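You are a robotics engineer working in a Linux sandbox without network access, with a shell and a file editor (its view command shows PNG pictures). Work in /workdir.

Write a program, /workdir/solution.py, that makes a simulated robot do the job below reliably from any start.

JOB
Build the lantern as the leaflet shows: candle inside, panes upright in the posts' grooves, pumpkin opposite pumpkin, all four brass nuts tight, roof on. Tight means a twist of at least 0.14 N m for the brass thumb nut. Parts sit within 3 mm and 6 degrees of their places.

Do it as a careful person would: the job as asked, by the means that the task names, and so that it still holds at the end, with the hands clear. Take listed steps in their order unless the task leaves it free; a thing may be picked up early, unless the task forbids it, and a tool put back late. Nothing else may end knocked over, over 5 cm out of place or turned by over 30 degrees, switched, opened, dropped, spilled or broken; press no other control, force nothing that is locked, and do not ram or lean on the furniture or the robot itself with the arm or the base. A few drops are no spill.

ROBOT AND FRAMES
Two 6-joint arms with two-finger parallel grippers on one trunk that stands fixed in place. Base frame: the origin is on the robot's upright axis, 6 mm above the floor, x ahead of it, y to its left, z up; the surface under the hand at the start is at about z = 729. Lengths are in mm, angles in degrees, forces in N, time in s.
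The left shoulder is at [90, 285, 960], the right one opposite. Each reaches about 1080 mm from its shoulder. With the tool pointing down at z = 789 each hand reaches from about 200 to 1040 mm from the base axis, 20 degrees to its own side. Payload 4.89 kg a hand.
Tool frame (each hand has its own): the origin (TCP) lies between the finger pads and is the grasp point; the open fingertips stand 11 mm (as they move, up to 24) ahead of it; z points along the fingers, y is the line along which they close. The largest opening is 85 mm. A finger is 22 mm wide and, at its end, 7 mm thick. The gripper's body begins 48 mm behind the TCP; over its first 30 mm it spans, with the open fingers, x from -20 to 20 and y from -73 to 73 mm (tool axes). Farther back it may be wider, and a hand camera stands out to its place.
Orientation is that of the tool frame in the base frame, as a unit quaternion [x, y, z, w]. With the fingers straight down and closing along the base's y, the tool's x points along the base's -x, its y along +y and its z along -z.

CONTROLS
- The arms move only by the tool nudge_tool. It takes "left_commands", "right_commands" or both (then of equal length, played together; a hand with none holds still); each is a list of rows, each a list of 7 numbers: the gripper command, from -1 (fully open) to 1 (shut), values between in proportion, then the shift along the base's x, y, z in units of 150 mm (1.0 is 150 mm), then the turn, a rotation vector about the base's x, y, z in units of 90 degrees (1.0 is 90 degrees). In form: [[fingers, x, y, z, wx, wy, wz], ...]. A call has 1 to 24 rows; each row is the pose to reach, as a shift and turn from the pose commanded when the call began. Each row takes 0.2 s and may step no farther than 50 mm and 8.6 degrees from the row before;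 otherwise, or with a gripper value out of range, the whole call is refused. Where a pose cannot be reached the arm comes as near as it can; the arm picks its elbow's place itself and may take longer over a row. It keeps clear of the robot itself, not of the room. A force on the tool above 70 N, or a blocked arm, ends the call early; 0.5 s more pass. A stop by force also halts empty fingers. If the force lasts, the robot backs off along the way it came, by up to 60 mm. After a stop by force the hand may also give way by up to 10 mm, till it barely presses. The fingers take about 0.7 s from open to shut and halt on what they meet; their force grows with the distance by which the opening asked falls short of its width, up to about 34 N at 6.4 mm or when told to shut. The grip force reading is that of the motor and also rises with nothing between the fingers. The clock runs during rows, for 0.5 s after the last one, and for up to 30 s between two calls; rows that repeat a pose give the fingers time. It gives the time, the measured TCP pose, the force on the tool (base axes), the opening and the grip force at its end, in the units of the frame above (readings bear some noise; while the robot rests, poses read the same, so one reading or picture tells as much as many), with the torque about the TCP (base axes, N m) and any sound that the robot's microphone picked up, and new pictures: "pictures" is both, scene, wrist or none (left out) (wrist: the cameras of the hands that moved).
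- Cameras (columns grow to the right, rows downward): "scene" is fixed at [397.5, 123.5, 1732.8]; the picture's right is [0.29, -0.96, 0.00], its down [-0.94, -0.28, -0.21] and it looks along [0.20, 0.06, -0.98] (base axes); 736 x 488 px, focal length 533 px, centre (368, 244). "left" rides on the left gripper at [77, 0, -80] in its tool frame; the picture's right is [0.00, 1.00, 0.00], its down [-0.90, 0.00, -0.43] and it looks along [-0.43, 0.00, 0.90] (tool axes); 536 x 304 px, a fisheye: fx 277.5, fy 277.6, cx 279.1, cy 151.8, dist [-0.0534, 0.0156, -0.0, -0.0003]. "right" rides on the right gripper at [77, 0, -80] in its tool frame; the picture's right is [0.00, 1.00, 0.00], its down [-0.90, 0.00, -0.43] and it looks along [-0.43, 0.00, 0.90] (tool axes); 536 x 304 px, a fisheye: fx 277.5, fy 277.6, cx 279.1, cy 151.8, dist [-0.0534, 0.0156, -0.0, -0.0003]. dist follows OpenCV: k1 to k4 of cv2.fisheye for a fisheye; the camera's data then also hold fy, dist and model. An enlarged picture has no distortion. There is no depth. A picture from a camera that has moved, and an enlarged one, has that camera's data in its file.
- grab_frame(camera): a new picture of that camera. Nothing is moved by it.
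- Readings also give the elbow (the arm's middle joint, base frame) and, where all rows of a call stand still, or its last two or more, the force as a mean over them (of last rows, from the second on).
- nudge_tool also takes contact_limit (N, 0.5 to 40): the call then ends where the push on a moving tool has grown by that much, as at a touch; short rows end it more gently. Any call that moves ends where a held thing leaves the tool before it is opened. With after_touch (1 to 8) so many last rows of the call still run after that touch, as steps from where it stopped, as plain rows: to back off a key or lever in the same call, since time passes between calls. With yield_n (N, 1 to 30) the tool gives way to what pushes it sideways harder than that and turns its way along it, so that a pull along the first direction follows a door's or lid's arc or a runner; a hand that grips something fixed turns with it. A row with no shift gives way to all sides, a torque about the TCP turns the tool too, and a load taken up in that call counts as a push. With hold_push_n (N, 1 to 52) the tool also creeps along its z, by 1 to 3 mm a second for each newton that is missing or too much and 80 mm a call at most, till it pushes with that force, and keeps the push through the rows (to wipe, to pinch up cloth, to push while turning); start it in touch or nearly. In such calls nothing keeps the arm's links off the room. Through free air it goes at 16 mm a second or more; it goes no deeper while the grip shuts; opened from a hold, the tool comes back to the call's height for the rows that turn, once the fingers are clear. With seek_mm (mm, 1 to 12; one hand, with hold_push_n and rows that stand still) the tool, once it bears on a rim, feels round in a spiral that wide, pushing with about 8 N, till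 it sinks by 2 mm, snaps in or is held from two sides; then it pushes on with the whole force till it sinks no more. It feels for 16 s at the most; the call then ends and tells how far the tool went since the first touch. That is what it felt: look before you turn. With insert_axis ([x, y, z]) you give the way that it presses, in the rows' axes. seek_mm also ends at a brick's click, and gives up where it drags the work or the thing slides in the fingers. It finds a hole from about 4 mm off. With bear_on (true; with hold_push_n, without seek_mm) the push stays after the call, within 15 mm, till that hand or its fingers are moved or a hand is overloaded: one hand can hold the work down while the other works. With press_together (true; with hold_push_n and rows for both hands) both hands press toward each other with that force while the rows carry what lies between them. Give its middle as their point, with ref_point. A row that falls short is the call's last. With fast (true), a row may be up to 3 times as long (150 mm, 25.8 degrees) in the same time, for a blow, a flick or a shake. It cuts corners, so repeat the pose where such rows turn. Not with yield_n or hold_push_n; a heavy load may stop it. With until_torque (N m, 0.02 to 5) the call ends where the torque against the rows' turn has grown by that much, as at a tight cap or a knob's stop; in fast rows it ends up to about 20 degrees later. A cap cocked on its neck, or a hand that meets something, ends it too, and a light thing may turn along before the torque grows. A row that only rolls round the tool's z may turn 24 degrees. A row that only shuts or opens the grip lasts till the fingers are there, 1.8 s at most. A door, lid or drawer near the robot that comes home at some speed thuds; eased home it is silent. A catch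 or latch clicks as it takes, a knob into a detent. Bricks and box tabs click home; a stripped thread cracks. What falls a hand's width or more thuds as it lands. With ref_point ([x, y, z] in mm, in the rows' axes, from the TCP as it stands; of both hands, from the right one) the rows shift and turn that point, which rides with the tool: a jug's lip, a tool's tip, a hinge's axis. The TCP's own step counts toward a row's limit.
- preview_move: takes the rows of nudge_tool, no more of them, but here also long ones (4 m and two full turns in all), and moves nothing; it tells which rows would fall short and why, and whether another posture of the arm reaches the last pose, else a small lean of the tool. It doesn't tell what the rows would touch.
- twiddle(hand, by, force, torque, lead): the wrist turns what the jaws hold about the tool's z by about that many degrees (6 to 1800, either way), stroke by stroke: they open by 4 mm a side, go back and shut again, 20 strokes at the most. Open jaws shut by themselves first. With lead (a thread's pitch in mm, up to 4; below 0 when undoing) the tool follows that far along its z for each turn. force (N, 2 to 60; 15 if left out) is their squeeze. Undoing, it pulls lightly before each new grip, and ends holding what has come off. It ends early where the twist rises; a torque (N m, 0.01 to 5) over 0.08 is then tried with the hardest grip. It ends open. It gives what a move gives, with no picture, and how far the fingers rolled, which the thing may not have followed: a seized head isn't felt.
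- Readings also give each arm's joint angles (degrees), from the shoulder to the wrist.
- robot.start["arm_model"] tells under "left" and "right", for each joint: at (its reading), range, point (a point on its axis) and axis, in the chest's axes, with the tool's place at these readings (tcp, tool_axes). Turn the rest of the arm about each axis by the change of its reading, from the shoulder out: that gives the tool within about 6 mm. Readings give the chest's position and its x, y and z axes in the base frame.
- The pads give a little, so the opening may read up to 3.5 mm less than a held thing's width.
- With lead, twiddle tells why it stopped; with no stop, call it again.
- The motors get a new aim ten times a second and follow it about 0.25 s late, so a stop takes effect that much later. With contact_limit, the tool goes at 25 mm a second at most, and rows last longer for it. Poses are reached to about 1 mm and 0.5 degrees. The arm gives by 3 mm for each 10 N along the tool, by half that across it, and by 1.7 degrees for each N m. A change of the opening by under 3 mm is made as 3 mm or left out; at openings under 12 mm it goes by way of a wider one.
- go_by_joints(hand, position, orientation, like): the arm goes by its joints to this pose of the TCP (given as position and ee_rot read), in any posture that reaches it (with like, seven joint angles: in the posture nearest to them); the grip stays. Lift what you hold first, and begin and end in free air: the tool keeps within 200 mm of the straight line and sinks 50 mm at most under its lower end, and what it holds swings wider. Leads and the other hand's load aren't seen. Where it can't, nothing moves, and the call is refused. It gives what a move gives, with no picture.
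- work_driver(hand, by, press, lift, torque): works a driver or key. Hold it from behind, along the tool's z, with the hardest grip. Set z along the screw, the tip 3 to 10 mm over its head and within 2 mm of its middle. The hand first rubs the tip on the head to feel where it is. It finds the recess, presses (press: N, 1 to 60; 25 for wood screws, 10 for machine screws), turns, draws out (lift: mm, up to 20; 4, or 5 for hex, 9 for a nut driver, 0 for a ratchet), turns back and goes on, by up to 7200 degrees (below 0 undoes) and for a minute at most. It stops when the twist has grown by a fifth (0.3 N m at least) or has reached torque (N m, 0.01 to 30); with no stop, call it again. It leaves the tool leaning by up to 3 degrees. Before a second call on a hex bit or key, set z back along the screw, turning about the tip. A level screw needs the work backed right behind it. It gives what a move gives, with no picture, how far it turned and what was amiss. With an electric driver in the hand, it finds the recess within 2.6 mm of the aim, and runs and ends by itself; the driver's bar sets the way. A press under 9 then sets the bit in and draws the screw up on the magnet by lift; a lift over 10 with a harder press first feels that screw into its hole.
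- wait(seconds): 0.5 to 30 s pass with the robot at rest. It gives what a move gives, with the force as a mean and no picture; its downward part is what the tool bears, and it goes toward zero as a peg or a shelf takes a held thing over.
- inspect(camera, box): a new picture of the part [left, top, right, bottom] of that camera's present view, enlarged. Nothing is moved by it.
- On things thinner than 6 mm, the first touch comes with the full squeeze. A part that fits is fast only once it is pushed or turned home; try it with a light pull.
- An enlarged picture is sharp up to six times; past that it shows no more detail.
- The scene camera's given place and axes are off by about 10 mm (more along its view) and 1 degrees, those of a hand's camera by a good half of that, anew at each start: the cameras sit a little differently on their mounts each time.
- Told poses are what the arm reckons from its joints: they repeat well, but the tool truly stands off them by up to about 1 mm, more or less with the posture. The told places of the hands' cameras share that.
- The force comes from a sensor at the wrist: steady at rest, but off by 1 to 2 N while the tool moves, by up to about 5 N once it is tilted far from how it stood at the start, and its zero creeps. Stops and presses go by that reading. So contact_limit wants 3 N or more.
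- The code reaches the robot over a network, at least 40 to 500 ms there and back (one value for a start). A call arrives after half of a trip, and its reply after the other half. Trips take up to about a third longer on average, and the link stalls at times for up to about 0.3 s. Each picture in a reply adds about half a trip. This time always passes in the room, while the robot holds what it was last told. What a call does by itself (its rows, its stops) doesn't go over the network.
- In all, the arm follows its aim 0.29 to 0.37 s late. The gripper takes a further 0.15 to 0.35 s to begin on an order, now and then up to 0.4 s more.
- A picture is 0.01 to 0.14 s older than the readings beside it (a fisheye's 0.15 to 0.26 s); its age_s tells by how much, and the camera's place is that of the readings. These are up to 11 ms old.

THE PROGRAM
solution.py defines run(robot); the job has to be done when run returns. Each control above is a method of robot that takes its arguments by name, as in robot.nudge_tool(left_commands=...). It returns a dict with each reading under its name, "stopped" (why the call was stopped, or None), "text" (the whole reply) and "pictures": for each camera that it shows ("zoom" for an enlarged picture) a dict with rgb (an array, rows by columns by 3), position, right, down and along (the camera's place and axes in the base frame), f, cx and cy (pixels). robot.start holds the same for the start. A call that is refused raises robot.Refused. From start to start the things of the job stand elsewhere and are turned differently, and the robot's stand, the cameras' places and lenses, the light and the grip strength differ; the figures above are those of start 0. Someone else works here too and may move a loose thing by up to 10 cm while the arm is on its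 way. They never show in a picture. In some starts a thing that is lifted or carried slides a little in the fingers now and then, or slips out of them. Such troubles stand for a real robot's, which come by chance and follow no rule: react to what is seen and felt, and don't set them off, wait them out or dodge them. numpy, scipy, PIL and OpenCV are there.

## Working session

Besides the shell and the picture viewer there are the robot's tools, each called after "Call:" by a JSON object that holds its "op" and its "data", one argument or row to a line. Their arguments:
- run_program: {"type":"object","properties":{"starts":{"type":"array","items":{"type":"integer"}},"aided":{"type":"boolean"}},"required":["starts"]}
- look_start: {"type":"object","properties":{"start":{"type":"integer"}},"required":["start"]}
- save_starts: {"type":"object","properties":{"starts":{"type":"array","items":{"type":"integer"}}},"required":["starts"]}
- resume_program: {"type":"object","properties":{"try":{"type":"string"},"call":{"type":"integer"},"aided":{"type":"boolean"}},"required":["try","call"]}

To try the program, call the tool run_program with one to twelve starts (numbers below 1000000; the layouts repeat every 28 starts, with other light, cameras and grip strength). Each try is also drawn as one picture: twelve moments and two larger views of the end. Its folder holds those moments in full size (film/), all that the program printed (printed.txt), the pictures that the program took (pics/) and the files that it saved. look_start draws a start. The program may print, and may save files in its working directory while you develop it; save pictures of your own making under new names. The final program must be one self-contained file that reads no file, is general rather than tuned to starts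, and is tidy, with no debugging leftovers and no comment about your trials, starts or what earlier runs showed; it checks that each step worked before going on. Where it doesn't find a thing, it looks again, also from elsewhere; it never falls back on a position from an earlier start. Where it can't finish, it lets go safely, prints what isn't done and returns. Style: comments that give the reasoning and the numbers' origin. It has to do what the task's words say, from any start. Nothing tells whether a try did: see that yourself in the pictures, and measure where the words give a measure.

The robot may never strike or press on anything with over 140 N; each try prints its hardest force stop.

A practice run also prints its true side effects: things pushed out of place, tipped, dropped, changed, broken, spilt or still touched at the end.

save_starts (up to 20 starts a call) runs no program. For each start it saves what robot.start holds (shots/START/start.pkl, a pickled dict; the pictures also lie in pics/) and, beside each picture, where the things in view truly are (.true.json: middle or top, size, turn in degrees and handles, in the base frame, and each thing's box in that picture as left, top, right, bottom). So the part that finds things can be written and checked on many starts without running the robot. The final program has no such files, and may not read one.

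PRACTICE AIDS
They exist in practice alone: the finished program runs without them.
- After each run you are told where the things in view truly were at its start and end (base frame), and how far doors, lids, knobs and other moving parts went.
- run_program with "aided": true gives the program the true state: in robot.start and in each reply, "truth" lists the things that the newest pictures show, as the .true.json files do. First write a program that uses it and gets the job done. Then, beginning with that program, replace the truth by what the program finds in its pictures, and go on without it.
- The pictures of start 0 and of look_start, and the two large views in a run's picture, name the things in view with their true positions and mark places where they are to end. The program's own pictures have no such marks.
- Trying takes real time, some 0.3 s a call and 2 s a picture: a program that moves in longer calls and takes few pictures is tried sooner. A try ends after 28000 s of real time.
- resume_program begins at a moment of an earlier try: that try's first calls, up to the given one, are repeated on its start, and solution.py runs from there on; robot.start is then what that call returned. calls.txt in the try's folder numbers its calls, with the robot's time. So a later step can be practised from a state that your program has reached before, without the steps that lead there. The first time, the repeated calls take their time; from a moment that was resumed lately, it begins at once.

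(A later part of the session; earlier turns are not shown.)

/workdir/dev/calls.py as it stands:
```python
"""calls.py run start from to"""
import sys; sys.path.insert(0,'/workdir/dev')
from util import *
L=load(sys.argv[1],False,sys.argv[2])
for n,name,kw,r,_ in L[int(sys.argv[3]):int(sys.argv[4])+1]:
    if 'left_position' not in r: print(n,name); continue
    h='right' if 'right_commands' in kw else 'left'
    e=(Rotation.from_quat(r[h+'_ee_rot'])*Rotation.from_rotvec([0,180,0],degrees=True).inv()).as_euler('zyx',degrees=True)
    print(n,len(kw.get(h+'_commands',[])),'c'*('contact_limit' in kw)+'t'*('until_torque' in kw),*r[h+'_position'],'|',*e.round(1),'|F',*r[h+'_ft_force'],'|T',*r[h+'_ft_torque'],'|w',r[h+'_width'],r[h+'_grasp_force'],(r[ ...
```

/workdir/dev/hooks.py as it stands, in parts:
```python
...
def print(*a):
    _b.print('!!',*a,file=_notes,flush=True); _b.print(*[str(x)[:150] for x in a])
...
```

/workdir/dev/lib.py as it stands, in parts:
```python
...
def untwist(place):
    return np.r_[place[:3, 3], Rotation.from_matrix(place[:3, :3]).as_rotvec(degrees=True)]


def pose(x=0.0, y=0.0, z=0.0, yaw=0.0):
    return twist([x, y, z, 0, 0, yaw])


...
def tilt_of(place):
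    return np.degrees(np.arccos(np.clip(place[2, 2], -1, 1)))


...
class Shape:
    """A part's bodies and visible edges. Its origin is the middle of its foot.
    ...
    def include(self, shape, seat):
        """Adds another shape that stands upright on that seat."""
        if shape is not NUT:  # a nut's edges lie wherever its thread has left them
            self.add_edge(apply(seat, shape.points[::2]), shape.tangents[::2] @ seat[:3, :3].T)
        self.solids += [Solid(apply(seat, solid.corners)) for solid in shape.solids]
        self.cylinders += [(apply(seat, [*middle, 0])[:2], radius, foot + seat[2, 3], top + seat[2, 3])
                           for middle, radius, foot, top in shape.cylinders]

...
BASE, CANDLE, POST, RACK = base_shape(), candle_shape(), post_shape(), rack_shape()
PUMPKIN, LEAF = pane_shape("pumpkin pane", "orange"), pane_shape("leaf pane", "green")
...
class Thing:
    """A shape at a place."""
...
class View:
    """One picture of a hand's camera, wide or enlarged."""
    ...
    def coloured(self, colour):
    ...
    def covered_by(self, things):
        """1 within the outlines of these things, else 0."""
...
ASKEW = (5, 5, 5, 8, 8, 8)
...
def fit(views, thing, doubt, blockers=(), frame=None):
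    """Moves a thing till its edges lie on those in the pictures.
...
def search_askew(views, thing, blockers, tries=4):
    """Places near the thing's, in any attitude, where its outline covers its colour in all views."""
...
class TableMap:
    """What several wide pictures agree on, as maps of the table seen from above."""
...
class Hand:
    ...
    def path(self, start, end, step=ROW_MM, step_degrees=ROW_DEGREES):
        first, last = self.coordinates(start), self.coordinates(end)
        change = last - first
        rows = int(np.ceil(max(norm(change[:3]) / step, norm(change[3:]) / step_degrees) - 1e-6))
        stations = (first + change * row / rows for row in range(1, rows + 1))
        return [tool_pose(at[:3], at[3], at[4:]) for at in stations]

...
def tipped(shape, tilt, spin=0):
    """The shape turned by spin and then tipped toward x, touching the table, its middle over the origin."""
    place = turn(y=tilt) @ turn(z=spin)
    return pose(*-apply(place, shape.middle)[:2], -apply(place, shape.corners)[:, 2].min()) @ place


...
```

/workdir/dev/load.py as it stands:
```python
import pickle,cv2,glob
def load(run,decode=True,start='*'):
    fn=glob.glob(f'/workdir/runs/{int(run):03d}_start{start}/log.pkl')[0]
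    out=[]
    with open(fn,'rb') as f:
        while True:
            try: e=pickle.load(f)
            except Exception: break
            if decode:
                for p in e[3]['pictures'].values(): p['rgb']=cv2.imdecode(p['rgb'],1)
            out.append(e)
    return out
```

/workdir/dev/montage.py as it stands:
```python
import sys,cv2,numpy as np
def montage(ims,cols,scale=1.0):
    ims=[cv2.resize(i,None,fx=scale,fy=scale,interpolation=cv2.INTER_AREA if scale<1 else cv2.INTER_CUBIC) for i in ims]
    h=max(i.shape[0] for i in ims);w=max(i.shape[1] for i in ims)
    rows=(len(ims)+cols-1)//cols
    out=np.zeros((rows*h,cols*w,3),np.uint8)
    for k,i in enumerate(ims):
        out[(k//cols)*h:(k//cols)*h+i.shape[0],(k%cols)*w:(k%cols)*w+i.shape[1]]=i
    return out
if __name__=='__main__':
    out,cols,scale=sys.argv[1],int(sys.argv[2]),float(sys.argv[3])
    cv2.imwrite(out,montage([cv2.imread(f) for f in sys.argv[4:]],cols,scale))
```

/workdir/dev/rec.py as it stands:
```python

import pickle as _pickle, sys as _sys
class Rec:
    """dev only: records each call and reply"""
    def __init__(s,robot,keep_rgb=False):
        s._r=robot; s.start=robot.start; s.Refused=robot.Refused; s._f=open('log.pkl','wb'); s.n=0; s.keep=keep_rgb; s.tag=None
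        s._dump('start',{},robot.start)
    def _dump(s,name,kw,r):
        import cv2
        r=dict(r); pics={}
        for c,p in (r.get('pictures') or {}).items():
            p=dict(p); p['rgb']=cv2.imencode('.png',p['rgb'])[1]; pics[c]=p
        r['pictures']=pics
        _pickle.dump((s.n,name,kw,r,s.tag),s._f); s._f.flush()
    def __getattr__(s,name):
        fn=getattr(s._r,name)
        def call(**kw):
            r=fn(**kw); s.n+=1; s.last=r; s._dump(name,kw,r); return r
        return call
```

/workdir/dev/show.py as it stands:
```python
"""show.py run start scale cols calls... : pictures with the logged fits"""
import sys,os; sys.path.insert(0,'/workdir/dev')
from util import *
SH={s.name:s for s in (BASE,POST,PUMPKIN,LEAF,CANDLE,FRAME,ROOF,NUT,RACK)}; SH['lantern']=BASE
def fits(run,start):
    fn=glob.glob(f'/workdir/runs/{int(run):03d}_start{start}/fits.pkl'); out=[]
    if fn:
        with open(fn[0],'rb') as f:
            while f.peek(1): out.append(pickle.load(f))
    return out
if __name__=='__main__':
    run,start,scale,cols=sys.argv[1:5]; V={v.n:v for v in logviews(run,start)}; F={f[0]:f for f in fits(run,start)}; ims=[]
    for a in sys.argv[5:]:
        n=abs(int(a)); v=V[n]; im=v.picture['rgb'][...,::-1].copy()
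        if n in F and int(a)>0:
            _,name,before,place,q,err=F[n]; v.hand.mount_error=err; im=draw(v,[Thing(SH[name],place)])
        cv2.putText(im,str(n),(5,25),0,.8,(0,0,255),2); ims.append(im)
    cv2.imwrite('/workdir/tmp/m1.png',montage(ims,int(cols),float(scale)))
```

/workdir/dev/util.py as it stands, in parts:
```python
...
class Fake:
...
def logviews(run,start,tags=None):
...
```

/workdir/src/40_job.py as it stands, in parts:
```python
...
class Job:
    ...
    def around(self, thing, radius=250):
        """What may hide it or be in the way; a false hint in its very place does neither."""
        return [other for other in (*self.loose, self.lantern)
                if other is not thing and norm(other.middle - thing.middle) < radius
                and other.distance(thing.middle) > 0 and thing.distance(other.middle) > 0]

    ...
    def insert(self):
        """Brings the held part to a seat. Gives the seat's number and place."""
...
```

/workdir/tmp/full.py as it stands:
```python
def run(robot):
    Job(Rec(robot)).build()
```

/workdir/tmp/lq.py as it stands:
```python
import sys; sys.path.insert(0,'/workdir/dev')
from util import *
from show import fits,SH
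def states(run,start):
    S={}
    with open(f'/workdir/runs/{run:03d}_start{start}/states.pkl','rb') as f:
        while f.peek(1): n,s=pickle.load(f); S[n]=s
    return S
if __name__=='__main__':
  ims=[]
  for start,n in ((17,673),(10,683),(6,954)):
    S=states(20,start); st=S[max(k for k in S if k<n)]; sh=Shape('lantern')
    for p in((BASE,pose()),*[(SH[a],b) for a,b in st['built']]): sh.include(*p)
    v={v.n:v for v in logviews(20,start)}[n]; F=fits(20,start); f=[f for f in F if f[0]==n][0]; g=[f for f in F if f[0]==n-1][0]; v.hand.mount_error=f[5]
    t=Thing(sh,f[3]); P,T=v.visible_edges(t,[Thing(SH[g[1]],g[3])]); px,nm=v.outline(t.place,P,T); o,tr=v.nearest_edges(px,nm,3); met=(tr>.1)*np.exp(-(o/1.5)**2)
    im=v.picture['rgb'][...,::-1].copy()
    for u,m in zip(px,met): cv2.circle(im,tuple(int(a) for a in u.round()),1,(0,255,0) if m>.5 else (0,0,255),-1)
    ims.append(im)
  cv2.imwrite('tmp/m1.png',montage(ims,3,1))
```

```bash
cd /workdir && python3 dev/calls.py 24 59 166 200 | cut -c1-150 | grep " c "; python3 - <<'E'
import sys; sys.path.insert(0,'dev')
from util import *
L=load(24,False,59)
for n,name,kw,r,_ in L[150:420]:
    if r.get('truth') and n in (153,171,178,184,188,195,199,206,213,217,222,231,237):
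        t=r['truth']; t=t['things'] if isinstance(t,dict) else t
        b=[x for x in t if 'base' in x['name']][0]
        print(n,b['centre'],b['yaw'],[(x['centre'],x['yaw'],x['foot_top_z'],x.get('tilt')) for x in t if 'post' in x['name']])
print(t[1])
E
python3 dev/show.py 24 59 0.8 3 -184 -199 -222
```

```text
170 23 c 692.0 282.1 824.8 | -15.7 -0.0 0.2 |F -0.1 0.0 0.6 |T 0.01 -0.07 0.01 |w 20.0 34.9 row 19 : the force on the tool changed b
177 10 c 692.1 282.5 824.7 | -14.8 0.1 0.2 |F 0.0 -0.4 0.7 |T 0.07 -0.04 -0.01 |w 20.0 34.9 row 7 : the force on the tool changed by
183 10 c 691.8 283.1 824.7 | -14.8 0.1 0.2 |F -0.6 -0.7 0.7 |T 0.1 -0.1 0.01 |w 20.0 34.5 row 6 : the force on the tool changed by
187 10 c 691.4 283.1 824.8 | -14.3 0.1 0.2 |F -0.6 -0.4 0.3 |T 0.07 -0.09 -0.01 |w 20.0 34.2 row 6 : the force on the tool changed by
194 10 c 691.2 283.4 825.0 | -14.3 0.1 0.2 |F -0.3 -0.3 0.7 |T 0.08 -0.06 0.0 |w 20.0 34.9 row 6 : the force on the tool changed by
198 10 c 691.2 283.6 824.9 | -14.3 0.1 0.2 |F -0.3 -0.3 0.3 |T 0.06 -0.06 0.0 |w 20.0 34.8 row 6 : the force on the tool changed by
153 [644.0, 253.0, 788.0] -15.0 [([692.0, 282.0, 925.0], 165.0, [880.0, 970.0], 1), ([460.0, 476.0, 770.0], 11.0, [725.0, 815.0], 0), ([605.0, 526.0, 770.0], -49.0, [725.0, 815.0], 0), ([657.0, 524.0, 770.0], 143.0, [725.0, 815.0], 0)]
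171 [643.0, 254.0, 788.0] -14.0 [([691.0, 283.0, 788.0], 164.0, [743.0, 833.0], 0), ([460.0, 476.0, 770.0], 11.0, [725.0, 815.0], 0), ([605.0, 526.0, 770.0], -49.0, [725.0, 815.0], 0), ([657.0, 524.0, 770.0], 143.0, [725.0, 815.0], 0)]
178 [643.0, 255.0, 788.0] -14.0 [([691.0, 283.0, 788.0], 165.0, [743.0, 833.0], 0), ([460.0, 476.0, 770.0], 11.0, [725.0, 815.0], 0), ([605.0, 526.0, 770.0], -49.0, [725.0, 815.0], 0), ([657.0, 524.0, 770.0], 143.0, [725.0, 815.0], 0)]
184 [643.0, 255.0, 788.0] -14.0 [([691.0, 284.0, 788.0], 165.0, [743.0, 833.0], 0), ([460.0, 476.0, 770.0], 11.0, [725.0, 815.0], 0), ([605.0, 526.0, 770.0], -49.0, [725.0, 815.0], 0), ([657.0, 524.0, 770.0], 143.0, [725.0, 815.0], 0)]
188 [643.0, 255.0, 788.0] -14.0 [([690.0, 284.0, 788.0], 166.0, [743.0, 833.0], 0), ([460.0, 476.0, 770.0], 11.0, [725.0, 815.0], 0), ([605.0, 526.0, 770.0], -49.0, [725.0, 815.0], 0), ([657.0, 524.0, 770.0], 143.0, [725.0, 815.0], 0)]
195 [642.0, 255.0, 788.0] -14.0 [([690.0, 284.0, 788.0], 166.0, [743.0, 833.0], 0), ([460.0, 476.0, 770.0], 11.0, [725.0, 815.0], 0), ([605.0, 526.0, 770.0], -49.0, [725.0, 815.0], 0), ([657.0, 524.0, 770.0], 143.0, [725.0, 815.0], 0)]
199 [642.0, 255.0, 788.0] -14.0 [([690.0, 284.0, 788.0], 166.0, [743.0, 833.0], 0), ([460.0, 476.0, 770.0], 11.0, [725.0, 815.0], 0), ([605.0, 526.0, 770.0], -49.0, [725.0, 815.0], 0), ([657.0, 524.0, 770.0], 143.0, [725.0, 815.0], 0)]
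206 [642.0, 255.0, 788.0] -13.0 [([689.0, 285.0, 788.0], 166.0, [743.0, 833.0], 0), ([460.0, 476.0, 770.0], 11.0, [725.0, 815.0], 0), ([605.0, 526.0, 770.0], -49.0, [725.0, 815.0], 0), ([657.0, 524.0, 770.0], 143.0, [725.0, 815.0], 0)]
213 [642.0, 256.0, 788.0] -13.0 [([689.0, 286.0, 788.0], 166.0, [743.0, 833.0], 0), ([460.0, 476.0, 770.0], 11.0, [725.0, 815.0], 0), ([605.0, 526.0, 770.0], -49.0, [725.0, 815.0], 0), ([657.0, 524.0, 770.0], 143.0, [725.0, 815.0], 0)]
217 [642.0, 256.0, 788.0] -13.0 [([690.0, 286.0, 788.0], 167.0, [743.0, 833.0], 0), ([460.0, 476.0, 770.0], 11.0, [725.0, 815.0], 0), ([605.0, 526.0, 770.0], -49.0, [725.0, 815.0], 0), ([657.0, 524.0, 770.0], 143.0, [725.0, 815.0], 0)]
222 [642.0, 256.0, 788.0] -13.0 [([689.0, 287.0, 788.0], 167.0, [743.0, 833.0], 0), ([460.0, 476.0, 770.0], 11.0, [725.0, 815.0], 0), ([605.0, 526.0, 770.0], -49.0, [725.0, 815.0], 0), ([657.0, 524.0, 770.0], 143.0, [725.0, 815.0], 0)]
231 [642.0, 256.0, 788.0] -12.0 [([689.0, 287.0, 788.0], 167.0, [743.0, 833.0], 0), ([460.0, 476.0, 770.0], 11.0, [725.0, 815.0], 0), ([605.0, 526.0, 770.0], -49.0, [725.0, 815.0], 0), ([657.0, 524.0, 770.0], 143.0, [725.0, 815.0], 0)]
237 [641.0, 256.0, 788.0] -12.0 [([688.0, 286.0, 788.0], 167.0, [743.0, 833.0], 0), ([460.0, 476.0, 770.0], 11.0, [725.0, 815.0], 0), ([605.0, 526.0, 770.0], -49.0, [725.0, 815.0], 0), ([657.0, 524.0, 770.0], 143.0, [725.0, 815.0], 0)]
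{'name': 'grooved post', 'centre': [688.0, 286.0, 788.0], 'size': [20.0, 20.0, 90.0], 'yaw': 167.0, 'tilt': 0, 'foot_top_z': [743.0, 833.0]}
```

View /workdir/tmp/m1.png

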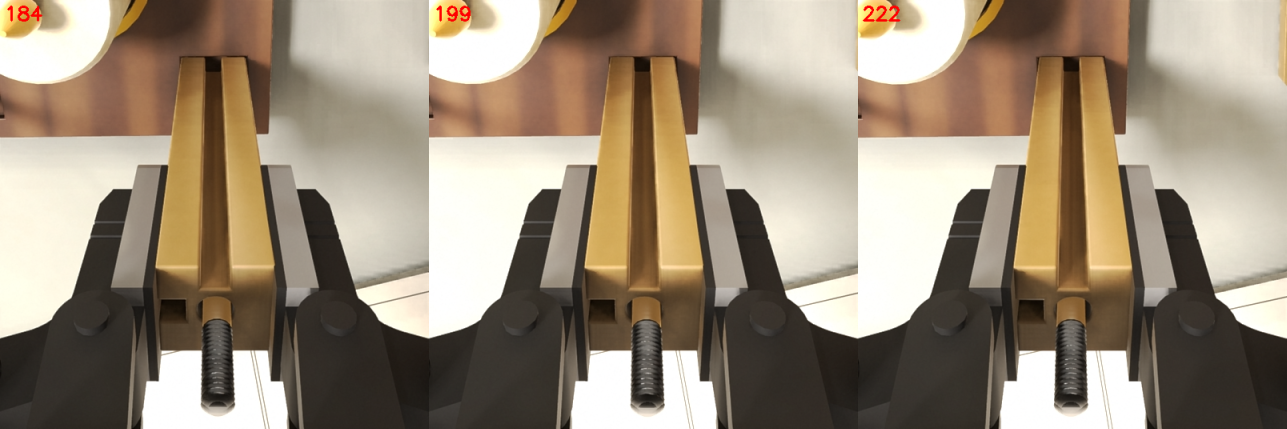

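```bash
cd /workdir && cat > tmp/ptilt.py <<'E'
import sys,re,glob; import numpy as np
rows=[]
for fn in sorted(sum((glob.glob(f'runs/{int(r):03d}_start*/notes.txt') for r in sys.argv[1:]),[])):
    out=[]
    for blk in open(fn).read().split('checkpoint'):
        if ' post?' not in blk or 'guides' not in blk: continue
        l=[x for x in blk.split('\n') if ' load ' in x][0]; f=[float(x) for x in l.replace('[',' ').replace(']',' ').split()[2:]]
        hs=[float(x.replace('[',' ').replace(']',' ').split()[6]) for x in blk.split('\n') if 'lowered' in x]
        t=max(f[11:13],key=abs)
        out.append(f'[{l.split()[0]} t{t:+.1f} z{f[10]:+.1f} dq{f[7]-f[6]:+.2f} rx{f[3]:+.1f} rz{f[5]:+.1f}: {sum(h>50 for h in hs)},{sum(2<h<6 for h in hs)}]')
    print(fn.split('/')[1][9:],*out)
E
python3 tmp/ptilt.py 24 22
```

```text
18
19
20
21
22
23
24
25
56 [108 t+0.6 z-0.8 dq+0.08 rx-0.0 rz+0.1: 0,13] [201 t-0.6 z-1.6 dq+0.23 rx-0.1 rz-0.4: 0,0] [223 t-0.7 z-1.4 dq+0.15 rx+0.1 rz-0.1: 0,1] [254 t-0.7 z-0.8 dq+0.01 rx+0.2 rz-0.3: 3,4]
57 [113 t-0.7 z-0.7 dq+0.09 rx+0.1 rz-0.2: 6,10] [232 t+0.1 z+0.7 dq-0.03 rx-0.1 rz-0.2: 3,0] [276 t+0.1 z+0.7 dq+0.00 rx+0.3 rz-0.7: 9,19] [437 t+0.5 z+0.1 dq+0.10 rx-0.2 rz+0.1: 3,0]
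58 [107 t-0.8 z-1.5 dq+0.03 rx-0.1 rz+0.3: 0,0] [129 t+0.3 z-0.4 dq+0.10 rx-0.3 rz+0.9: 0,2] [161 t-0.4 z+0.1 dq+0.06 rx-0.0 rz+0.1: 0,0] [185 t-0.4 z-0.2 dq+0.08 rx-0.3 rz+0.1: 0,1]
59 [152 t-1.0 z-0.9 dq+0.04 rx+0.1 rz-0.6: 4,31] [389 t-0.8 z-0.8 dq+0.00 rx-0.2 rz-1.0: 0,0] [413 t+0.1 z+0.5 dq+0.03 rx+0.2 rz-0.3: 0,1] [444 t+0.3 z+0.5 dq+0.10 rx+0.1 rz+0.2: 0,0] [465 t-0.0 z-0.0 dq-0.01 rx-0.3 rz+0.1: 2,1]
60 [111 t-0.1 z-0.8 dq+0.21 rx+0.0 rz+0.3: 1,9] [190 t-0.3 z-0.3 dq+0.08 rx+0.3 rz+0.3: 0,4] [238 t+0.7 z-0.6 dq+0.21 rx-0.4 rz+0.4: 3,0] [281 t-0.6 z-0.7 dq+0.09 rx-0.3 rz+0.7: 0,1]
61 [111 t+0.6 z+0.7 dq+0.09 rx-0.2 rz+0.3: 14,0] [220 t-0.5 z+0.3 dq+0.18 rx+0.1 rz-0.1: 4,12] [336 t-0.4 z-0.3 dq+0.02 rx-0.0 rz+0.4: 0,0] [363 t-0.1 z-0.7 dq+0.15 rx+0.1 rz+0.4: 0,0]
62 [106 t+0.2 z+0.7 dq+0.10 rx-0.0 rz-0.1: 0,4] [153 t-0.2 z+0.5 dq-0.02 rx+0.2 rz-0.4: 0,1] [180 t+0.0 z+0.1 dq-0.03 rx+0.3 rz-0.4: 0,1] [212 t+0.1 z+0.4 dq+0.03 rx-0.1 rz+0.1: 0,0]
63 [111 t-0.7 z-0.6 dq+0.14 rx+0.0 rz-0.1: 3,0] [151 t-0.8 z-0.6 dq+0.06 rx-0.1 rz-0.2: 2,1] [186 t+0.4 z-0.2 dq+0.08 rx-0.1 rz-0.5: 3,0] [228 t+0.5 z-0.4 dq+0.15 rx-0.3 rz+0.2: 2,0]
64 [130 t+0.1 z+0.3 dq-0.03 rx-0.3 rz+0.5: 1,0] [154 t-0.1 z+0.2 dq+0.05 rx+0.0 rz-0.2: 0,0] [178 t-0.3 z+0.3 dq+0.01 rx+0.3 rz-0.3: 1,1] [210 t-0.5 z-0.2 dq+0.11 rx-0.1 rz+0.0: 2,6]
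65 [110 t-0.8 z-1.2 dq+0.00 rx-0.1 rz+0.1: 0,0] [133 t+0.1 z+0.5 dq-0.01 rx-0.2 rz+0.2: 0,0] [154 t+0.2 z+0.2 dq+0.02 rx-0.4 rz+0.1: 0,0] [176 t-0.5 z-1.0 dq+0.10 rx+0.1 rz+0.2: 0,1]
66 [141 t-0.5 z-0.4 dq+0.14 rx-0.1 rz-0.6: 2,3] [187 t+0.4 z-0.2 dq+0.04 rx+0.3 rz-0.3: 0,0] [209 t-0.7 z-0.3 dq+0.17 rx-0.0 rz-0.0: 4,0] [290 t-0.1 z+0.6 dq+0.04 rx+0.2 rz-0.0: 0,9]
67 [110 t-1.2 z-0.6 dq+0.04 rx+0.0 rz-0.0: 3,10] [203 t-0.6 z-0.9 dq+0.11 rx-0.1 rz-0.6: 0,0] [227 t+0.5 z+0.3 dq+0.09 rx+0.1 rz+0.5: 0,2] [260 t-0.2 z-0.2 dq+0.03 rx-0.3 rz+0.1: 0,0]
```

```bash
cd /workdir && for s in 58 59 64 66 57 60; do echo == $s; awk '/roof\?/{f=1} f' runs/024_start$s/notes.txt | grep "again\|gripped\|load\|guides\|lowered\|sits" | cut -c1-120; done
```

```text
== 58
618   again 0.91 [0.09 0.07 0.32 -0.01 0.02 0.03]
624   gripped 16.80 [-0.05 -0.13 0.41 0.28 0.76 0.31] [-0.26 0.00 0.55]
629   load [-0.05 -0.20 -0.02 0.16 0.00 0.21] 0.94 0.91 [0.01 -0.12 0.19 -0.06 -0.02 -0.04] 16.80
630   guides [0.02 0.01]
636   lowered [0.00 0.00] [1.00 -0.10] 5.24 [0.73 0.45 0.37]
643   lowered [0.00 0.00] [0.70 -0.10] 4.54 [0.73 0.46 0.11]
650   lowered [-0.10 0.00] [0.45 0.11] 4.64 [0.78 0.35 0.37]
657   lowered [-0.20 0.00] [0.69 -0.05] 4.65 [0.83 0.51 0.11]
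664   lowered [-0.30 0.00] [0.42 -0.34] 4.84 [0.73 0.20 0.01]
671   lowered [-0.30 0.10] [0.36 0.05] 4.44 [0.68 0.30 0.26]
675   load [-0.01 -0.03 -0.39 0.08 -0.00 0.33] 0.89 0.88 [0.01 0.20 0.14 0.68 -0.09 0.00] 16.80
676   guides [0.03 0.02]
682   lowered [0.00 0.00] [0.52 -0.10] 4.73 [0.78 0.28 0.29]
689   lowered [-0.20 0.10] [0.27 0.03] 4.53 [0.63 0.33 0.29]
696   lowered [-0.40 0.00] [0.27 -0.37] 5.03 [0.63 0.33 0.29]
702   lowered [-0.50 0.10] [0.52 -0.00] 0.33 [0.78 0.28 0.44]
707   sits 0.88 0.80 [-0.06 -0.04 0.76 -0.02 0.01 0.40] 1431.10
== 59
813   again 0.84 [-0.47 -1.09 0.70 0.01 0.01 -0.03]
819   gripped 16.80 [-0.07 -0.33 0.55 0.66 -0.13 0.99] [-0.69 -0.27 0.70]
824   load [0.31 0.34 0.00 0.32 0.00 0.91] 0.79 0.77 [0.01 0.09 -0.15 0.10 -0.29 -0.15] 16.80
825   guides [-0.05 -0.04]
831   lowered [0.00 0.00] [0.70 0.04] 5.12 [-0.34 0.17 1.16]
837   lowered [-0.10 0.00] [0.60 -0.32] 0.72 [-0.44 0.12 1.05]
842   sits 0.96 0.14 [0.05 0.71 0.64 -0.01 -0.02 0.51] 1592.50
== 64
805   again 0.73 [-0.26 -0.26 0.10 0.01 0.02 0.00]
808   gripped 16.70 [-0.21 -0.51 1.20 -0.38 0.10 0.22] [1.00 0.65 -0.43]
812   load [-0.12 0.13 -0.02 -0.21 0.00 0.25] 0.76 0.71 [0.55 0.47 1.02 0.08 -0.25 0.03] 16.70
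813   guides [-0.02 0.01]
816   lowered [0.00 0.00] [0.44 -0.03] 4.92 [0.05 0.26 0.04]
819   lowered [-0.20 0.00] [-0.56 0.07] 0.02 [0.05 0.26 0.15]
824   sits 0.94 0.09 [-0.63 0.26 0.78 -0.00 0.07 0.23] 1705.70
== 66
720   again 0.82 [-0.30 -0.17 0.36 0.01 -0.01 -0.05]
726   gripped 16.70 [0.63 -0.12 0.17 0.72 0.73 0.56] [0.51 -0.21 -0.40]
730   load [-0.03 -0.08 -0.01 0.43 -0.00 0.54] 0.83 0.79 [-0.07 0.03 0.17 -0.12 0.13 -0.07] 16.70
731   guides [0.33 0.01]
737   lowered [0.00 0.00] [0.38 0.18] 5.29 [-0.75 -1.03 0.37]
743   lowered [-0.20 -0.10] [0.80 0.61] 0.59 [-0.89 -0.95 0.37]
748   sits 0.97 0.19 [0.08 0.44 0.90 -0.04 -0.05 -0.26] 1599.40
== 57
853   again 0.68 [0.18 0.22 0.31 -0.01 0.01 -0.02]
858   gripped 16.70 [-0.28 0.27 0.54 -0.01 0.50 0.15] [-0.93 -0.74 0.76]
862   load [-0.30 -0.20 -0.01 -0.01 0.00 0.03] 0.73 0.73 [-0.27 -0.33 0.50 -0.27 0.35 -0.11] 16.70
863   guides [-0.08 0.14]
868   lowered [0.00 0.00] [-0.29 0.07] 0.45 [0.15 -0.43 0.31]
873   sits 0.92 0.22 [-0.22 0.35 0.79 0.01 -0.16 0.11] 1831.10
== 60
606   again 0.76 [0.02 -0.48 0.41 0.00 -0.00 -0.03]
610   gripped 16.80 [-0.59 0.09 0.75 -0.41 -0.06 0.26] [0.53 -0.28 -0.40]
614   load [0.00 -0.05 0.01 -0.17 0.00 0.21] 0.74 0.69 [0.04 -0.01 -0.16 0.19 -0.02 0.01] 16.80
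615   guides [0.45 -0.03]
620   lowered [0.00 0.00] [0.00 0.37] 0.65 [-0.15 0.01 0.24]
625   sits 0.93 0.27 [0.22 0.29 0.53 -0.02 -0.02 -0.03] 1319.80
```

```bash
cd /workdir && cat tmp/drops.py; python3 - <<'E'
import sys,glob; sys.path.insert(0,'dev')
from util import *
for run,s in ((24,61),(24,62),(24,66)):
    L=load(run,False,s); M=[x for x in L if 'left_position' in x[3]]
    for i,(n,name,kw,r,_) in enumerate(M):
        if 'left the tool' in (r.get('stopped') or ''):
            j=i-1
            while M[j-1][3]['left_grasp_force']>5: j-=1
            print(s,n,[(round(x[3]['clock']-M[j][3]['clock'],1),len(x[2]['left_commands']),(np.array(x[3]['left_position'])-M[j][3]['left_position']).round().tolist()) for x in M[j+1:i+1]],r['stopped'][:18])
E
```

```text
NAMES={'grooved post':POST,'pumpkin pane':PUMPKIN,'leaf pane':LEAF,'battery candle':CANDLE,'lantern frame':FRAME,'lantern roof':ROOF,'brass thumb nut':NUT}
def run(robot):
    job=Job(Rec(robot)); job.prepare(); job.checkpoint(); hand=job.left
    rng=np.random.default_rng(int(abs(job.lantern.place[1,3])*10))
    for shape in (CANDLE,POST,PUMPKIN,FRAME,NUT,NUT,ROOF):
        c=[t for t in job.loose if t.shape is shape and t.middle[0]<745 and job.hand_for(t.middle) is hand]
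        if not c: continue
        t=c[rng.integers(len(c))]
        try:
            if not job.confirm(t): continue
            g=job.choose_grasp(t,[t.place])
            job.pick(t,g)
            mode=rng.random()
            if mode<.3:
                rows=hand.path(hand.aim,pose(*(job.lantern.place-hand.aim)[:2,3])@hand.aim,step=30)[:3]
                hand.opening=HANDLING[shape].opening+10; hand.play(rows)
            else:
                hand.go(raised(hand.aim,-rng.uniform(0,50))); hand.set_fingers(HANDLING[shape].opening+10)
            job.note('dropped',shape.name,mode)
        except Setback as e: print(e)
        job.let_go()
    job.checkpoint(); job.robot.tag='sweep'; job.sweep(); job.park(); T=job.robot.grab_frame(camera='scene')['truth']; job.robot.tag='odd'
    for t in T:
        if t['tilt']>3:
            c=np.array(t['centre']); job.note('ODD',t['name'],c-[0,0,job.table],t['tilt'])
            for dx,dy in((-40,0),(-20,110),(70,0),(-20,-110)):
                job.travel(hand.nearest_station(tool_pose((min(c[0]+dx,750),c[1]+dy,job.table+LOOK),0))); hand.close_view(c+at_height(rectangle(110 if 'nut' not in t['name'] else 50),0))
    job.robot.tag=None; job.park(); job.checkpoint()
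61 475 [(1.6, 4, [-0.0, -0.0, 25.0]), (3.1, 6, [-0.0, -0.0, 117.0])] stopped in row 5 (
61 585 [(1.6, 4, [-0.0, 0.0, 26.0]), (3.5, 6, [-0.0, 1.0, 155.0]), (5.1, 24, [-4.0, 32.0, 154.0])] stopped in row 5 (
61 1139 [(1.5, 4, [0.0, 0.0, 26.0]), (3.4, 6, [0.0, 0.0, 154.0]), (6.8, 9, [31.0, 175.0, 155.0]), (8.9, 3, [32.0, 175.0, 136.0]), (12.4, 10, [0.0, 1.0, 142.0]), (15.2, 16, [0.0, 1.0, 87.0])] stopped in row 6 (
61 1396 [(1.6, 4, [-0.0, 0.0, 26.0]), (3.5, 6, [-0.0, 0.0, 155.0]), (5.0, 18, [35.0, 54.0, 154.0])] stopped in row 5 (
62 1035 [(1.5, 4, [0.0, -0.0, 25.0]), (3.5, 6, [-0.0, 0.0, 154.0]), (9.1, 24, [53.0, 82.0, 154.0]), (10.9, 5, [62.0, 96.0, 154.0]), (14.3, 11, [63.0, 96.0, 6.0])] stopped in row 11 
66 252 [(1.8, 4, [0.0, -0.0, 26.0]), (3.9, 6, [-0.0, -0.0, 155.0]), (7.1, 24, [18.0, -179.0, 155.0])] stopped in row 11 
```

```bash
cd /workdir && sed -n '/^1062 check/,/^1256 check/p' runs/023_start40/notes.txt | grep "again\|gripped\|load\|lowered" | cut -c1-130; python3 dev/calls.py 23 40 1068 1081 | cut -c1-130; cat > dev/tr.py <<'E'
"""tr.py run start name from to: true places of the things of that name, where they change"""
import sys; sys.path.insert(0,'/workdir/dev')
from load import load
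L=load(sys.argv[1],False,sys.argv[2]); seen=set()
for n,name,kw,r,_ in L[int(sys.argv[4]):int(sys.argv[5])+1]:
    t=r.get('truth') or []; t=t['things'] if isinstance(t,dict) else t
    for x in t:
        k=(x['name'],*map(int,x['centre']),int(x['yaw']),x['tilt'])
        if sys.argv[3] in x['name'] and k not in seen: seen.add(k); print(n,*k)
E
python3 dev/tr.py 23 40 pumpkin 1062 1240
```

```text
1067   again 0.91 [-0.31 0.38 -0.07 -0.00 0.07 -0.00]
1070   gripped 68.40 [0.40 0.37 -0.15 -0.13 -0.23 -0.00] [0.34 -0.68 1.29]
1075   load [0.30 -0.03 0.23 -0.17 -0.00 0.00] 0.89 0.97 [0.09 -0.39 0.04 -0.06 -0.10 -0.06] 68.40
1078   lowered [0.00 0.00] [-0.20 -0.46] 0.51 [0.04 -0.18 -0.01]
1117   again 0.91 [-0.70 0.34 0.21 -0.00 0.03 -0.00]
1123   gripped 68.40 [0.39 0.61 -0.16 -0.00 0.02 0.10] [0.43 -0.36 1.30]
1128   load [0.50 -0.01 0.37 0.00 -0.00 0.04] 0.83 0.98 [0.07 -0.43 0.09 0.01 -0.06 -0.11] 68.40
1130   lowered [0.00 0.00] [-0.34 -0.25] 0.88 [0.05 0.07 0.01]
1169   again 0.85 [0.04 0.63 -0.12 0.00 -0.06 0.00]
1172   gripped 68.40 [-0.09 -0.59 0.11 -0.19 -0.15 0.23] [-0.39 -0.23 2.93]
1176   load [0.48 -0.03 0.35 -0.14 -0.00 -0.03] 0.97 0.98 [0.00 -0.08 0.02 0.04 -0.01 0.08] 68.40
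1181   lowered [0.00 0.00] [0.41 -0.57] 0.65 [0.05 -0.27 0.25]
1220   again 0.89 [-0.74 0.54 -0.17 0.00 0.07 -0.00]
1224   gripped 68.40 [-0.28 -0.26 -0.06 0.21 -0.33 -0.12] [0.17 -0.30 1.76]
1229   load [-0.16 -0.03 0.27 0.20 0.00 -0.09] 0.98 0.99 [-0.06 -0.04 -0.11 -0.00 0.08 0.02] 68.40
1234   lowered [0.00 0.00] [0.44 -0.37] 1.01 [0.20 -0.06 -0.06]
1241   again 0.85 [-0.36 0.03 0.22 -0.03 -0.04 0.01]
1244   gripped 3.90 [0.27 0.32 0.27 0.26 -0.39 0.24] [0.12 0.05 1.39]
1248   load [-0.30 -0.04 -0.00 0.05 0.00 0.03] 0.75 0.85 [-0.72 -0.03 -0.28 -0.02 0.49 -0.01] 3.90
1251   lowered [0.00 0.00] [0.49 -0.47] -0.50 [-0.24 0.09 0.05]
1068 3 c 484.4 516.7 766.0 | -89.9 0.2 35.2 |F 1.3 -0.7 1.3 |T -0.08 0.21 0.11 |w 79.2 0.1 
1069 2  484.4 516.4 762.8 | -89.9 0.2 35.2 |F 0.2 -0.8 1.2 |T -0.04 0.1 0.03 |w 79.2 0.1 
1070 3  484.3 516.3 763.0 | -89.9 0.2 35.2 |F 0.5 -0.7 1.1 |T -0.06 0.12 0.05 |w 68.4 31.7 
1071 4  484.5 516.3 788.0 | -89.9 0.3 35.2 |F 0.7 -0.7 0.1 |T 0.01 0.15 0.05 |w 68.4 31.7 
1072 6  484.1 516.2 917.8 | -89.9 0.3 35.2 |F 0.4 -1.1 0.0 |T 0.06 0.1 0.03 |w 68.4 32.0 
1073 24  484.7 517.9 962.3 | 68.3 -0.0 52.2 |F 0.4 -0.5 1.3 |T -0.16 0.09 0.07 |w 68.4 31.7 
1074 4  484.5 517.6 961.9 | 89.9 -0.1 54.7 |F 0.9 -0.3 1.4 |T -0.19 0.14 0.12 |w 68.4 31.9 
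1075 inspect
1076 11  484.3 518.4 827.3 | 89.7 -0.1 54.7 |F 1.5 -0.7 1.3 |T -0.14 0.17 0.19 |w 68.4 31.9 
1077 3  485.1 517.9 827.2 | 89.7 -0.1 54.7 |F 0.7 -0.6 1.7 |T -0.2 0.1 0.1 |w 68.4 31.8 
1078 17 c 485.1 517.6 808.1 | 89.9 -0.1 54.7 |F 0.7 -0.3 2.6 |T -0.2 0.1 0.12 |w 68.4 31.4 row 16 : the force on the tool changed 
1079 3  485.1 517.6 808.1 | 89.9 -0.1 54.7 |F 1.1 -0.3 1.9 |T -0.24 0.15 0.16 |w 79.5 0.0 
1080 7  485.5 517.6 942.4 | 89.8 -0.3 54.7 |F 1.5 -0.3 0.3 |T -0.04 0.17 0.18 |w 79.5 0.1 
1081 17  446.0 535.5 962.5 | -0.2 -0.0 0.1 |F 0.2 0.1 0.0 |T -0.03 0.11 -0.05 |w 85.2 0.1 
1062 pumpkin pane 660 181 804 -169 0
1062 pumpkin pane 485 538 745 -180 90
1070 pumpkin pane 485 539 746 180 90
1071 pumpkin pane 485 539 771 180 90
1072 pumpkin pane 484 538 900 180 90
1073 pumpkin pane 482 535 940 -14 18
1074 pumpkin pane 485 536 940 0 0
1076 pumpkin pane 485 536 806 0 0
1077 pumpkin pane 486 536 806 0 0
1078 pumpkin pane 486 536 787 0 0
1079 pumpkin pane 486 489 745 0 90
1123 pumpkin pane 485 490 746 0 90
1124 pumpkin pane 485 490 770 0 90
1125 pumpkin pane 485 490 900 0 90
1126 pumpkin pane 393 341 939 166 18
1127 pumpkin pane 385 321 939 180 0
1128 pumpkin pane 385 322 939 180 0
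1129 pumpkin pane 385 322 805 180 0
1130 pumpkin pane 385 321 787 180 0
1131 pumpkin pane 385 365 745 180 90
1173 pumpkin pane 384 364 770 180 90
1174 pumpkin pane 384 364 900 180 90
1175 pumpkin pane 464 521 940 -180 0
1177 pumpkin pane 464 522 805 -180 0
1180 pumpkin pane 464 522 806 -180 0
1181 pumpkin pane 465 522 787 -180 0
1182 pumpkin pane 465 475 745 -180 90
1224 pumpkin pane 466 475 746 -180 90
1225 pumpkin pane 465 475 770 -180 90
1226 pumpkin pane 465 474 900 -180 90
1227 pumpkin pane 374 339 940 -14 17
1228 pumpkin pane 365 322 940 0 0
1230 pumpkin pane 365 321 805 0 0
1231 pumpkin pane 366 321 805 0 0
1232 pumpkin pane 366 322 805 0 0
1234 pumpkin pane 366 321 787 0 0
```

```bash
cd /workdir && sed -n '/^490 check/,/^677 check/p' runs/023_start37/notes.txt | cut -c1-110 | head -14; python3 dev/tr.py 23 37 leaf 429 500 | tail -8; python3 dev/show.py 23 37 0.6 4 -492 -494 -496 -498
```

```text
490 checkpoint
492 leaf pane? 0.40 0.29 [570.31 237.88 739.86 0.00 0.00 71.20] 0.00
498   anyhow 0.34 [576.60 211.53 828.06 -172.51 -0.31 -33.06] 157.87
524 leaf pane? 0.42 0.29 [570.59 237.65 739.87 0.00 0.00 70.16] 0.00
530   anyhow 0.38 [608.53 218.30 748.11 4.58 -21.80 0.49] 22.27
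532 leaf pane? 0.32 0.29 [605.62 238.37 739.76 0.00 0.00 80.89] 0.00
538   anyhow 0.21 [580.63 228.19 847.25 37.15 162.98 -4.95] 166.79
541 leaf pane? 0.44 0.03 [660.47 -461.26 724.61 0.00 0.00 -74.60] 0.00
574 leaf pane? 0.37 0.09 [610.94 252.24 739.88 0.00 0.00 91.12] 0.00
580   anyhow 0.25 [611.39 190.58 727.22 -22.50 32.37 169.73] 26.12
582 leaf pane? 0.35 0.60 [550.15 241.65 739.98 0.00 0.00 -88.81] 0.00
588   anyhow 0.44 [610.85 219.75 749.38 6.39 -27.14 2.66] 27.88
590 leaf pane? 0.44 0.07 [659.60 258.07 735.87 70.72 -66.99 -66.99] 90.00
596   anyhow 0.26 [586.17 213.79 826.22 -172.07 12.11 -19.40] 165.66
478 leaf pane 682 326 933 -71 0
479 leaf pane 642 157 932 -86 0
481 leaf pane 642 157 933 -86 0
482 leaf pane 642 156 886 -86 0
483 leaf pane 642 157 886 -86 0
485 leaf pane 597 243 775 -179 90
485 leaf pane 642 157 795 -86 0
486 leaf pane 597 243 776 -179 91
```

View /workdir/tmp/m1.png

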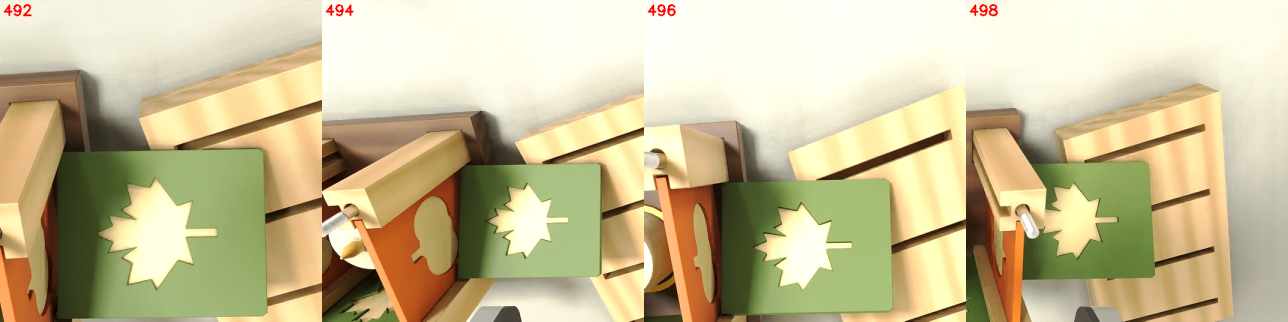

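```bash
cd /workdir && dev/build.sh dev/rec.py dev/hooks.py tmp/full.py; cat tmp/odd2.py | head -40; python3 - <<'E'
import sys; sys.path.insert(0,'dev'); sys.path.insert(0,'tmp')
from util import *
from lq import states
S=states(23,37); st=S[490]; print(st['table'],[(n,p[:3,3].round()) for n,p in st['loose']])
L=load(23,False,37); print([t for t in L[492][3]['truth'] if 'leaf' in t['name']])
V=[v for v in logviews(23,37) if v.n in (492,494,496,498)]
V[0].hand.mount_error=st['hands']['left']['mount_error']
for z in (20,24,30,36,40):
    t=Thing(LEAF,pose(597,243,st['table']+z-2,90)@tipped(LEAF,90,90))
    for i in range(5): q,t.place=fit(V,t,ASKEW)
    print(z,q,t.middle,tilt_of(t.place),untwist(t.place))
E
```

```text
import sys,time; sys.path.insert(0,'/workdir/tmp')
from hints import *
ims=[]
for d in sweeps():
    if not d['k']: continue
    s=d['start']; V=[v for v in logviews(22,s,['odd'])]
    if len(V)<4: continue
    job=job_for(d); job.take_stock(); V[0].hand.mount_error=d['err']
    O=[(int(l.split()[0]),l) for l in open(f'runs/022_start{s}/notes.txt') if 'ODD' in l]
    for n,l in O:
        name=l.split('ODD ')[1].split(' [')[0]; c=np.array([float(x) for x in l.split('[')[1].split(']')[0].split()])+[0,0,d['table']]; sh=NAMES[name]
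        h=min((t for t in job.loose if t.shape is sh),key=lambda t:norm(t.middle[:2]-c[:2])); W=[v for v in V if n<v.n<=n+8]
        t=time.time(); B=job.blockers(h); Q=[]
        for p in search_askew(W,h,B):
            for _ in range(3): q,p=fit(W,Thing(sh,p),ASKEW,B)
            Q.append(q)
        t1=time.time(); q,p=fit_anyhow(W,h,d['table'],B); T=Thing(sh,p)
        if sh in PANES: p=match_motif(W,T)
        print(s,sh.name,np.array(Q),f'{t1-t:.0f}s| q{q:.2f} {(T.middle-c).round(1)} t{tilt_of(p):.0f}/{l.split()[-1]} dir{np.degrees(np.arctan2(p[1,2],p[0,2])):.0f} {time.time()-t1:.0f}s')
        if s in(19,25) and sh in (PUMPKIN,NUT): ims+=[draw(v,[T]) for v in W]
cv2.imwrite('tmp/m2.png',montage(ims,6,.48))
733.8635940261973 [('rack', array([614., 305., 734.])), ('leaf pane', array([558., 245., 740.])), ('frame', array([510., -79., 734.])), ('nut', array([670., -23., 734.])), ('nut', array([518.,  65., 734.])), ('nut', array([462., 177., 734.])), ('nut', array([614.,  53., 734.])), ('roof', array([718.,  57., 734.]))]
[{'name': 'leaf pane', 'centre': [597.0, 243.0, 776.0], 'size': [69.0, 4.0, 86.0], 'yaw': -179.0, 'tilt': 91, 'foot_top_z': [756.0, 795.0]}, {'name': 'leaf pane', 'centre': [642.0, 157.0, 795.0], 'size': [69.0, 4.0, 86.0], 'yaw': -86.0, 'tilt': 0, 'foot_top_z': [752.0, 838.0]}]
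20 0.20733416561014245 [596.23 242.23 759.79] 86.77076734138522 [ 597.26  199.31  757.36    2.88 -123.58 -130.79]
24 0.23592583765857525 [595.49 242.37 763.  ] 81.79242156665339 [ 595.61  199.81  756.86   -4.4  -115.5  -133.34]
30 0.3194937052248801 [596.31 240.96 761.63] 92.47236737905183 [ 596.34  198.    763.48   -8.76 -125.83 -120.51]
36 0.6402393963752563 [597.28 243.59 774.89] 89.50561211857436 [598.44 200.61 774.52 -31.34 109.83 111.6 ]
40 0.6405135059862777 [597.28 243.59 774.9 ] 89.50245447758088 [598.44 200.61 774.52 -31.34 109.83 111.6 ]
```

```bash
cd /workdir && cat > dev/case.py <<'E'
"""offline access to a job's state at a checkpoint"""
import sys; sys.path.insert(0,'/workdir/dev'); sys.path.insert(0,'/workdir/tmp')
from util import *
from lq import states
from show import SH
def job_at(run,start,call):
    S=states(run,start); st=S[max(k for k in S if k<=call)]
    s0=pickle.load(open(f'/workdir/runs/{run:03d}_start{start}/log.pkl','rb'))[3]
    for p in s0['pictures'].values(): p['rgb']=cv2.imdecode(p['rgb'],1)
    job=Job(Fake(s0)); job.note=lambda *a:None
    job.table=st['table']; job.corner.place=st['corner']; job.loose=[Thing(SH[n],p) for n,p in st['loose']]; job.built=[(SH[n],p) for n,p in st['built']]
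    job.lantern=Thing(Shape('lantern'),st['lantern'])
    for part in ((BASE,pose()),*job.built): job.lantern.shape.include(*part)
    job.open_seats={SH[n]:v for n,v in st['seats'].items()}; job.hand=getattr(job,st['hand'])
    for side,d in st['hands'].items(): getattr(job,side).__dict__.update(d)
    V=st['views'] if isinstance(st['views'],list) else S[st['views']]['views']
    V=[View(dict(p,rgb=cv2.imdecode(p['rgb'],1)),getattr(job,side)) for p,side in V]
    for v in V: v.opening=85; v.load=None
    job.chart=TableMap(V,job.table); job.rack=next((t for t in job.loose if t.shape is RACK),None)
    return job
def views_of(job,run,start,calls):
    out={}; calls=set(calls); w={'left':85,'right':85}
    with open(f'/workdir/runs/{run:03d}_start{start}/log.pkl','rb') as f:
        while f.peek(1) and len(out)<len(calls):
            n,name,kw,r,_=pickle.load(f)
            if 'left_width' in r: w={s:r[s+'_width'] for s in w}
            if n in calls:
                p=list(r['pictures'].values())[0]; v=View(dict(p,rgb=cv2.imdecode(p['rgb'],1)),getattr(job,kw['camera'])); v.opening=round(w[kw['camera']]); v.load=None; v.n=n
                t=r.get('truth') or []; v.truth=t['things'] if isinstance(t,dict) else t; out[n]=v
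    return [out[n] for n in sorted(out)]
E
python3 - <<'E'
import sys,time; sys.path.insert(0,'dev')
from case import *
job=job_at(23,37,490); V=views_of(job,23,37,(492,494,496,498)); h=job.loose[1]; B=job.around(h)
for t in (h,Thing(LEAF,pose(39,0,-8)@h.place)):
    t0=time.time()
    for p in search_askew(V,t,B):
        m=Thing(LEAF,p).middle
        for i in range(3): q,p=fit(V,Thing(LEAF,p),ASKEW,B)
        print(m,round(q,2),Thing(LEAF,p).middle,p[:3,1],p[:3,2])
    print(time.time()-t0)
ims=[(np.dstack([ndimage.binary_fill_holes(v.coloured('green')),v.covered_by(o for o in B if o.shape is not RACK),v.coloured('pine')])*255).astype(np.uint8) for v in V]
cv2.imwrite('tmp/m1.png',montage(ims,4,.5))
E
```

```text
[602.15 214.37 786.7 ] 0.3 [603.85 213.14 786.61] [-0.09 -0.98 -0.18] [ 0.95 -0.14  0.29]
[592.3  214.14 783.32] 0.34 [593.38 214.81 784.47] [ 0.04 -1.   -0.08] [ 0.42  0.09 -0.9 ]
[592.23 214.13 783.69] 0.34 [592.47 214.76 788.23] [ 0.02 -1.   -0.07] [ 0.37  0.08 -0.93]
[598.58 203.84 755.94] 0.27 [597.52 201.3  760.04] [-0.55 -0.67  0.5 ] [ 0.03 -0.61 -0.79]
1.47456693649292
[607.43 199.8  752.82] 0.39 [608.37 200.43 752.93] [-0.44 -0.79  0.43] [-0.37  0.6   0.71]
[616.13 208.21 747.66] 0.38 [620.38 205.94 741.51] [ 0.06 -0.97 -0.24] [-0.94  0.02 -0.33]
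[606.93 200.08 753.79] 0.41 [608.28 201.55 752.24] [ 0.44  0.8  -0.41] [-0.36  0.58  0.73]
[610.08 200.97 756.47] 0.41 [612.33 205.98 755.58] [-0.51 -0.8   0.32] [ 0.8  -0.29  0.53]
1.3285386562347412
```

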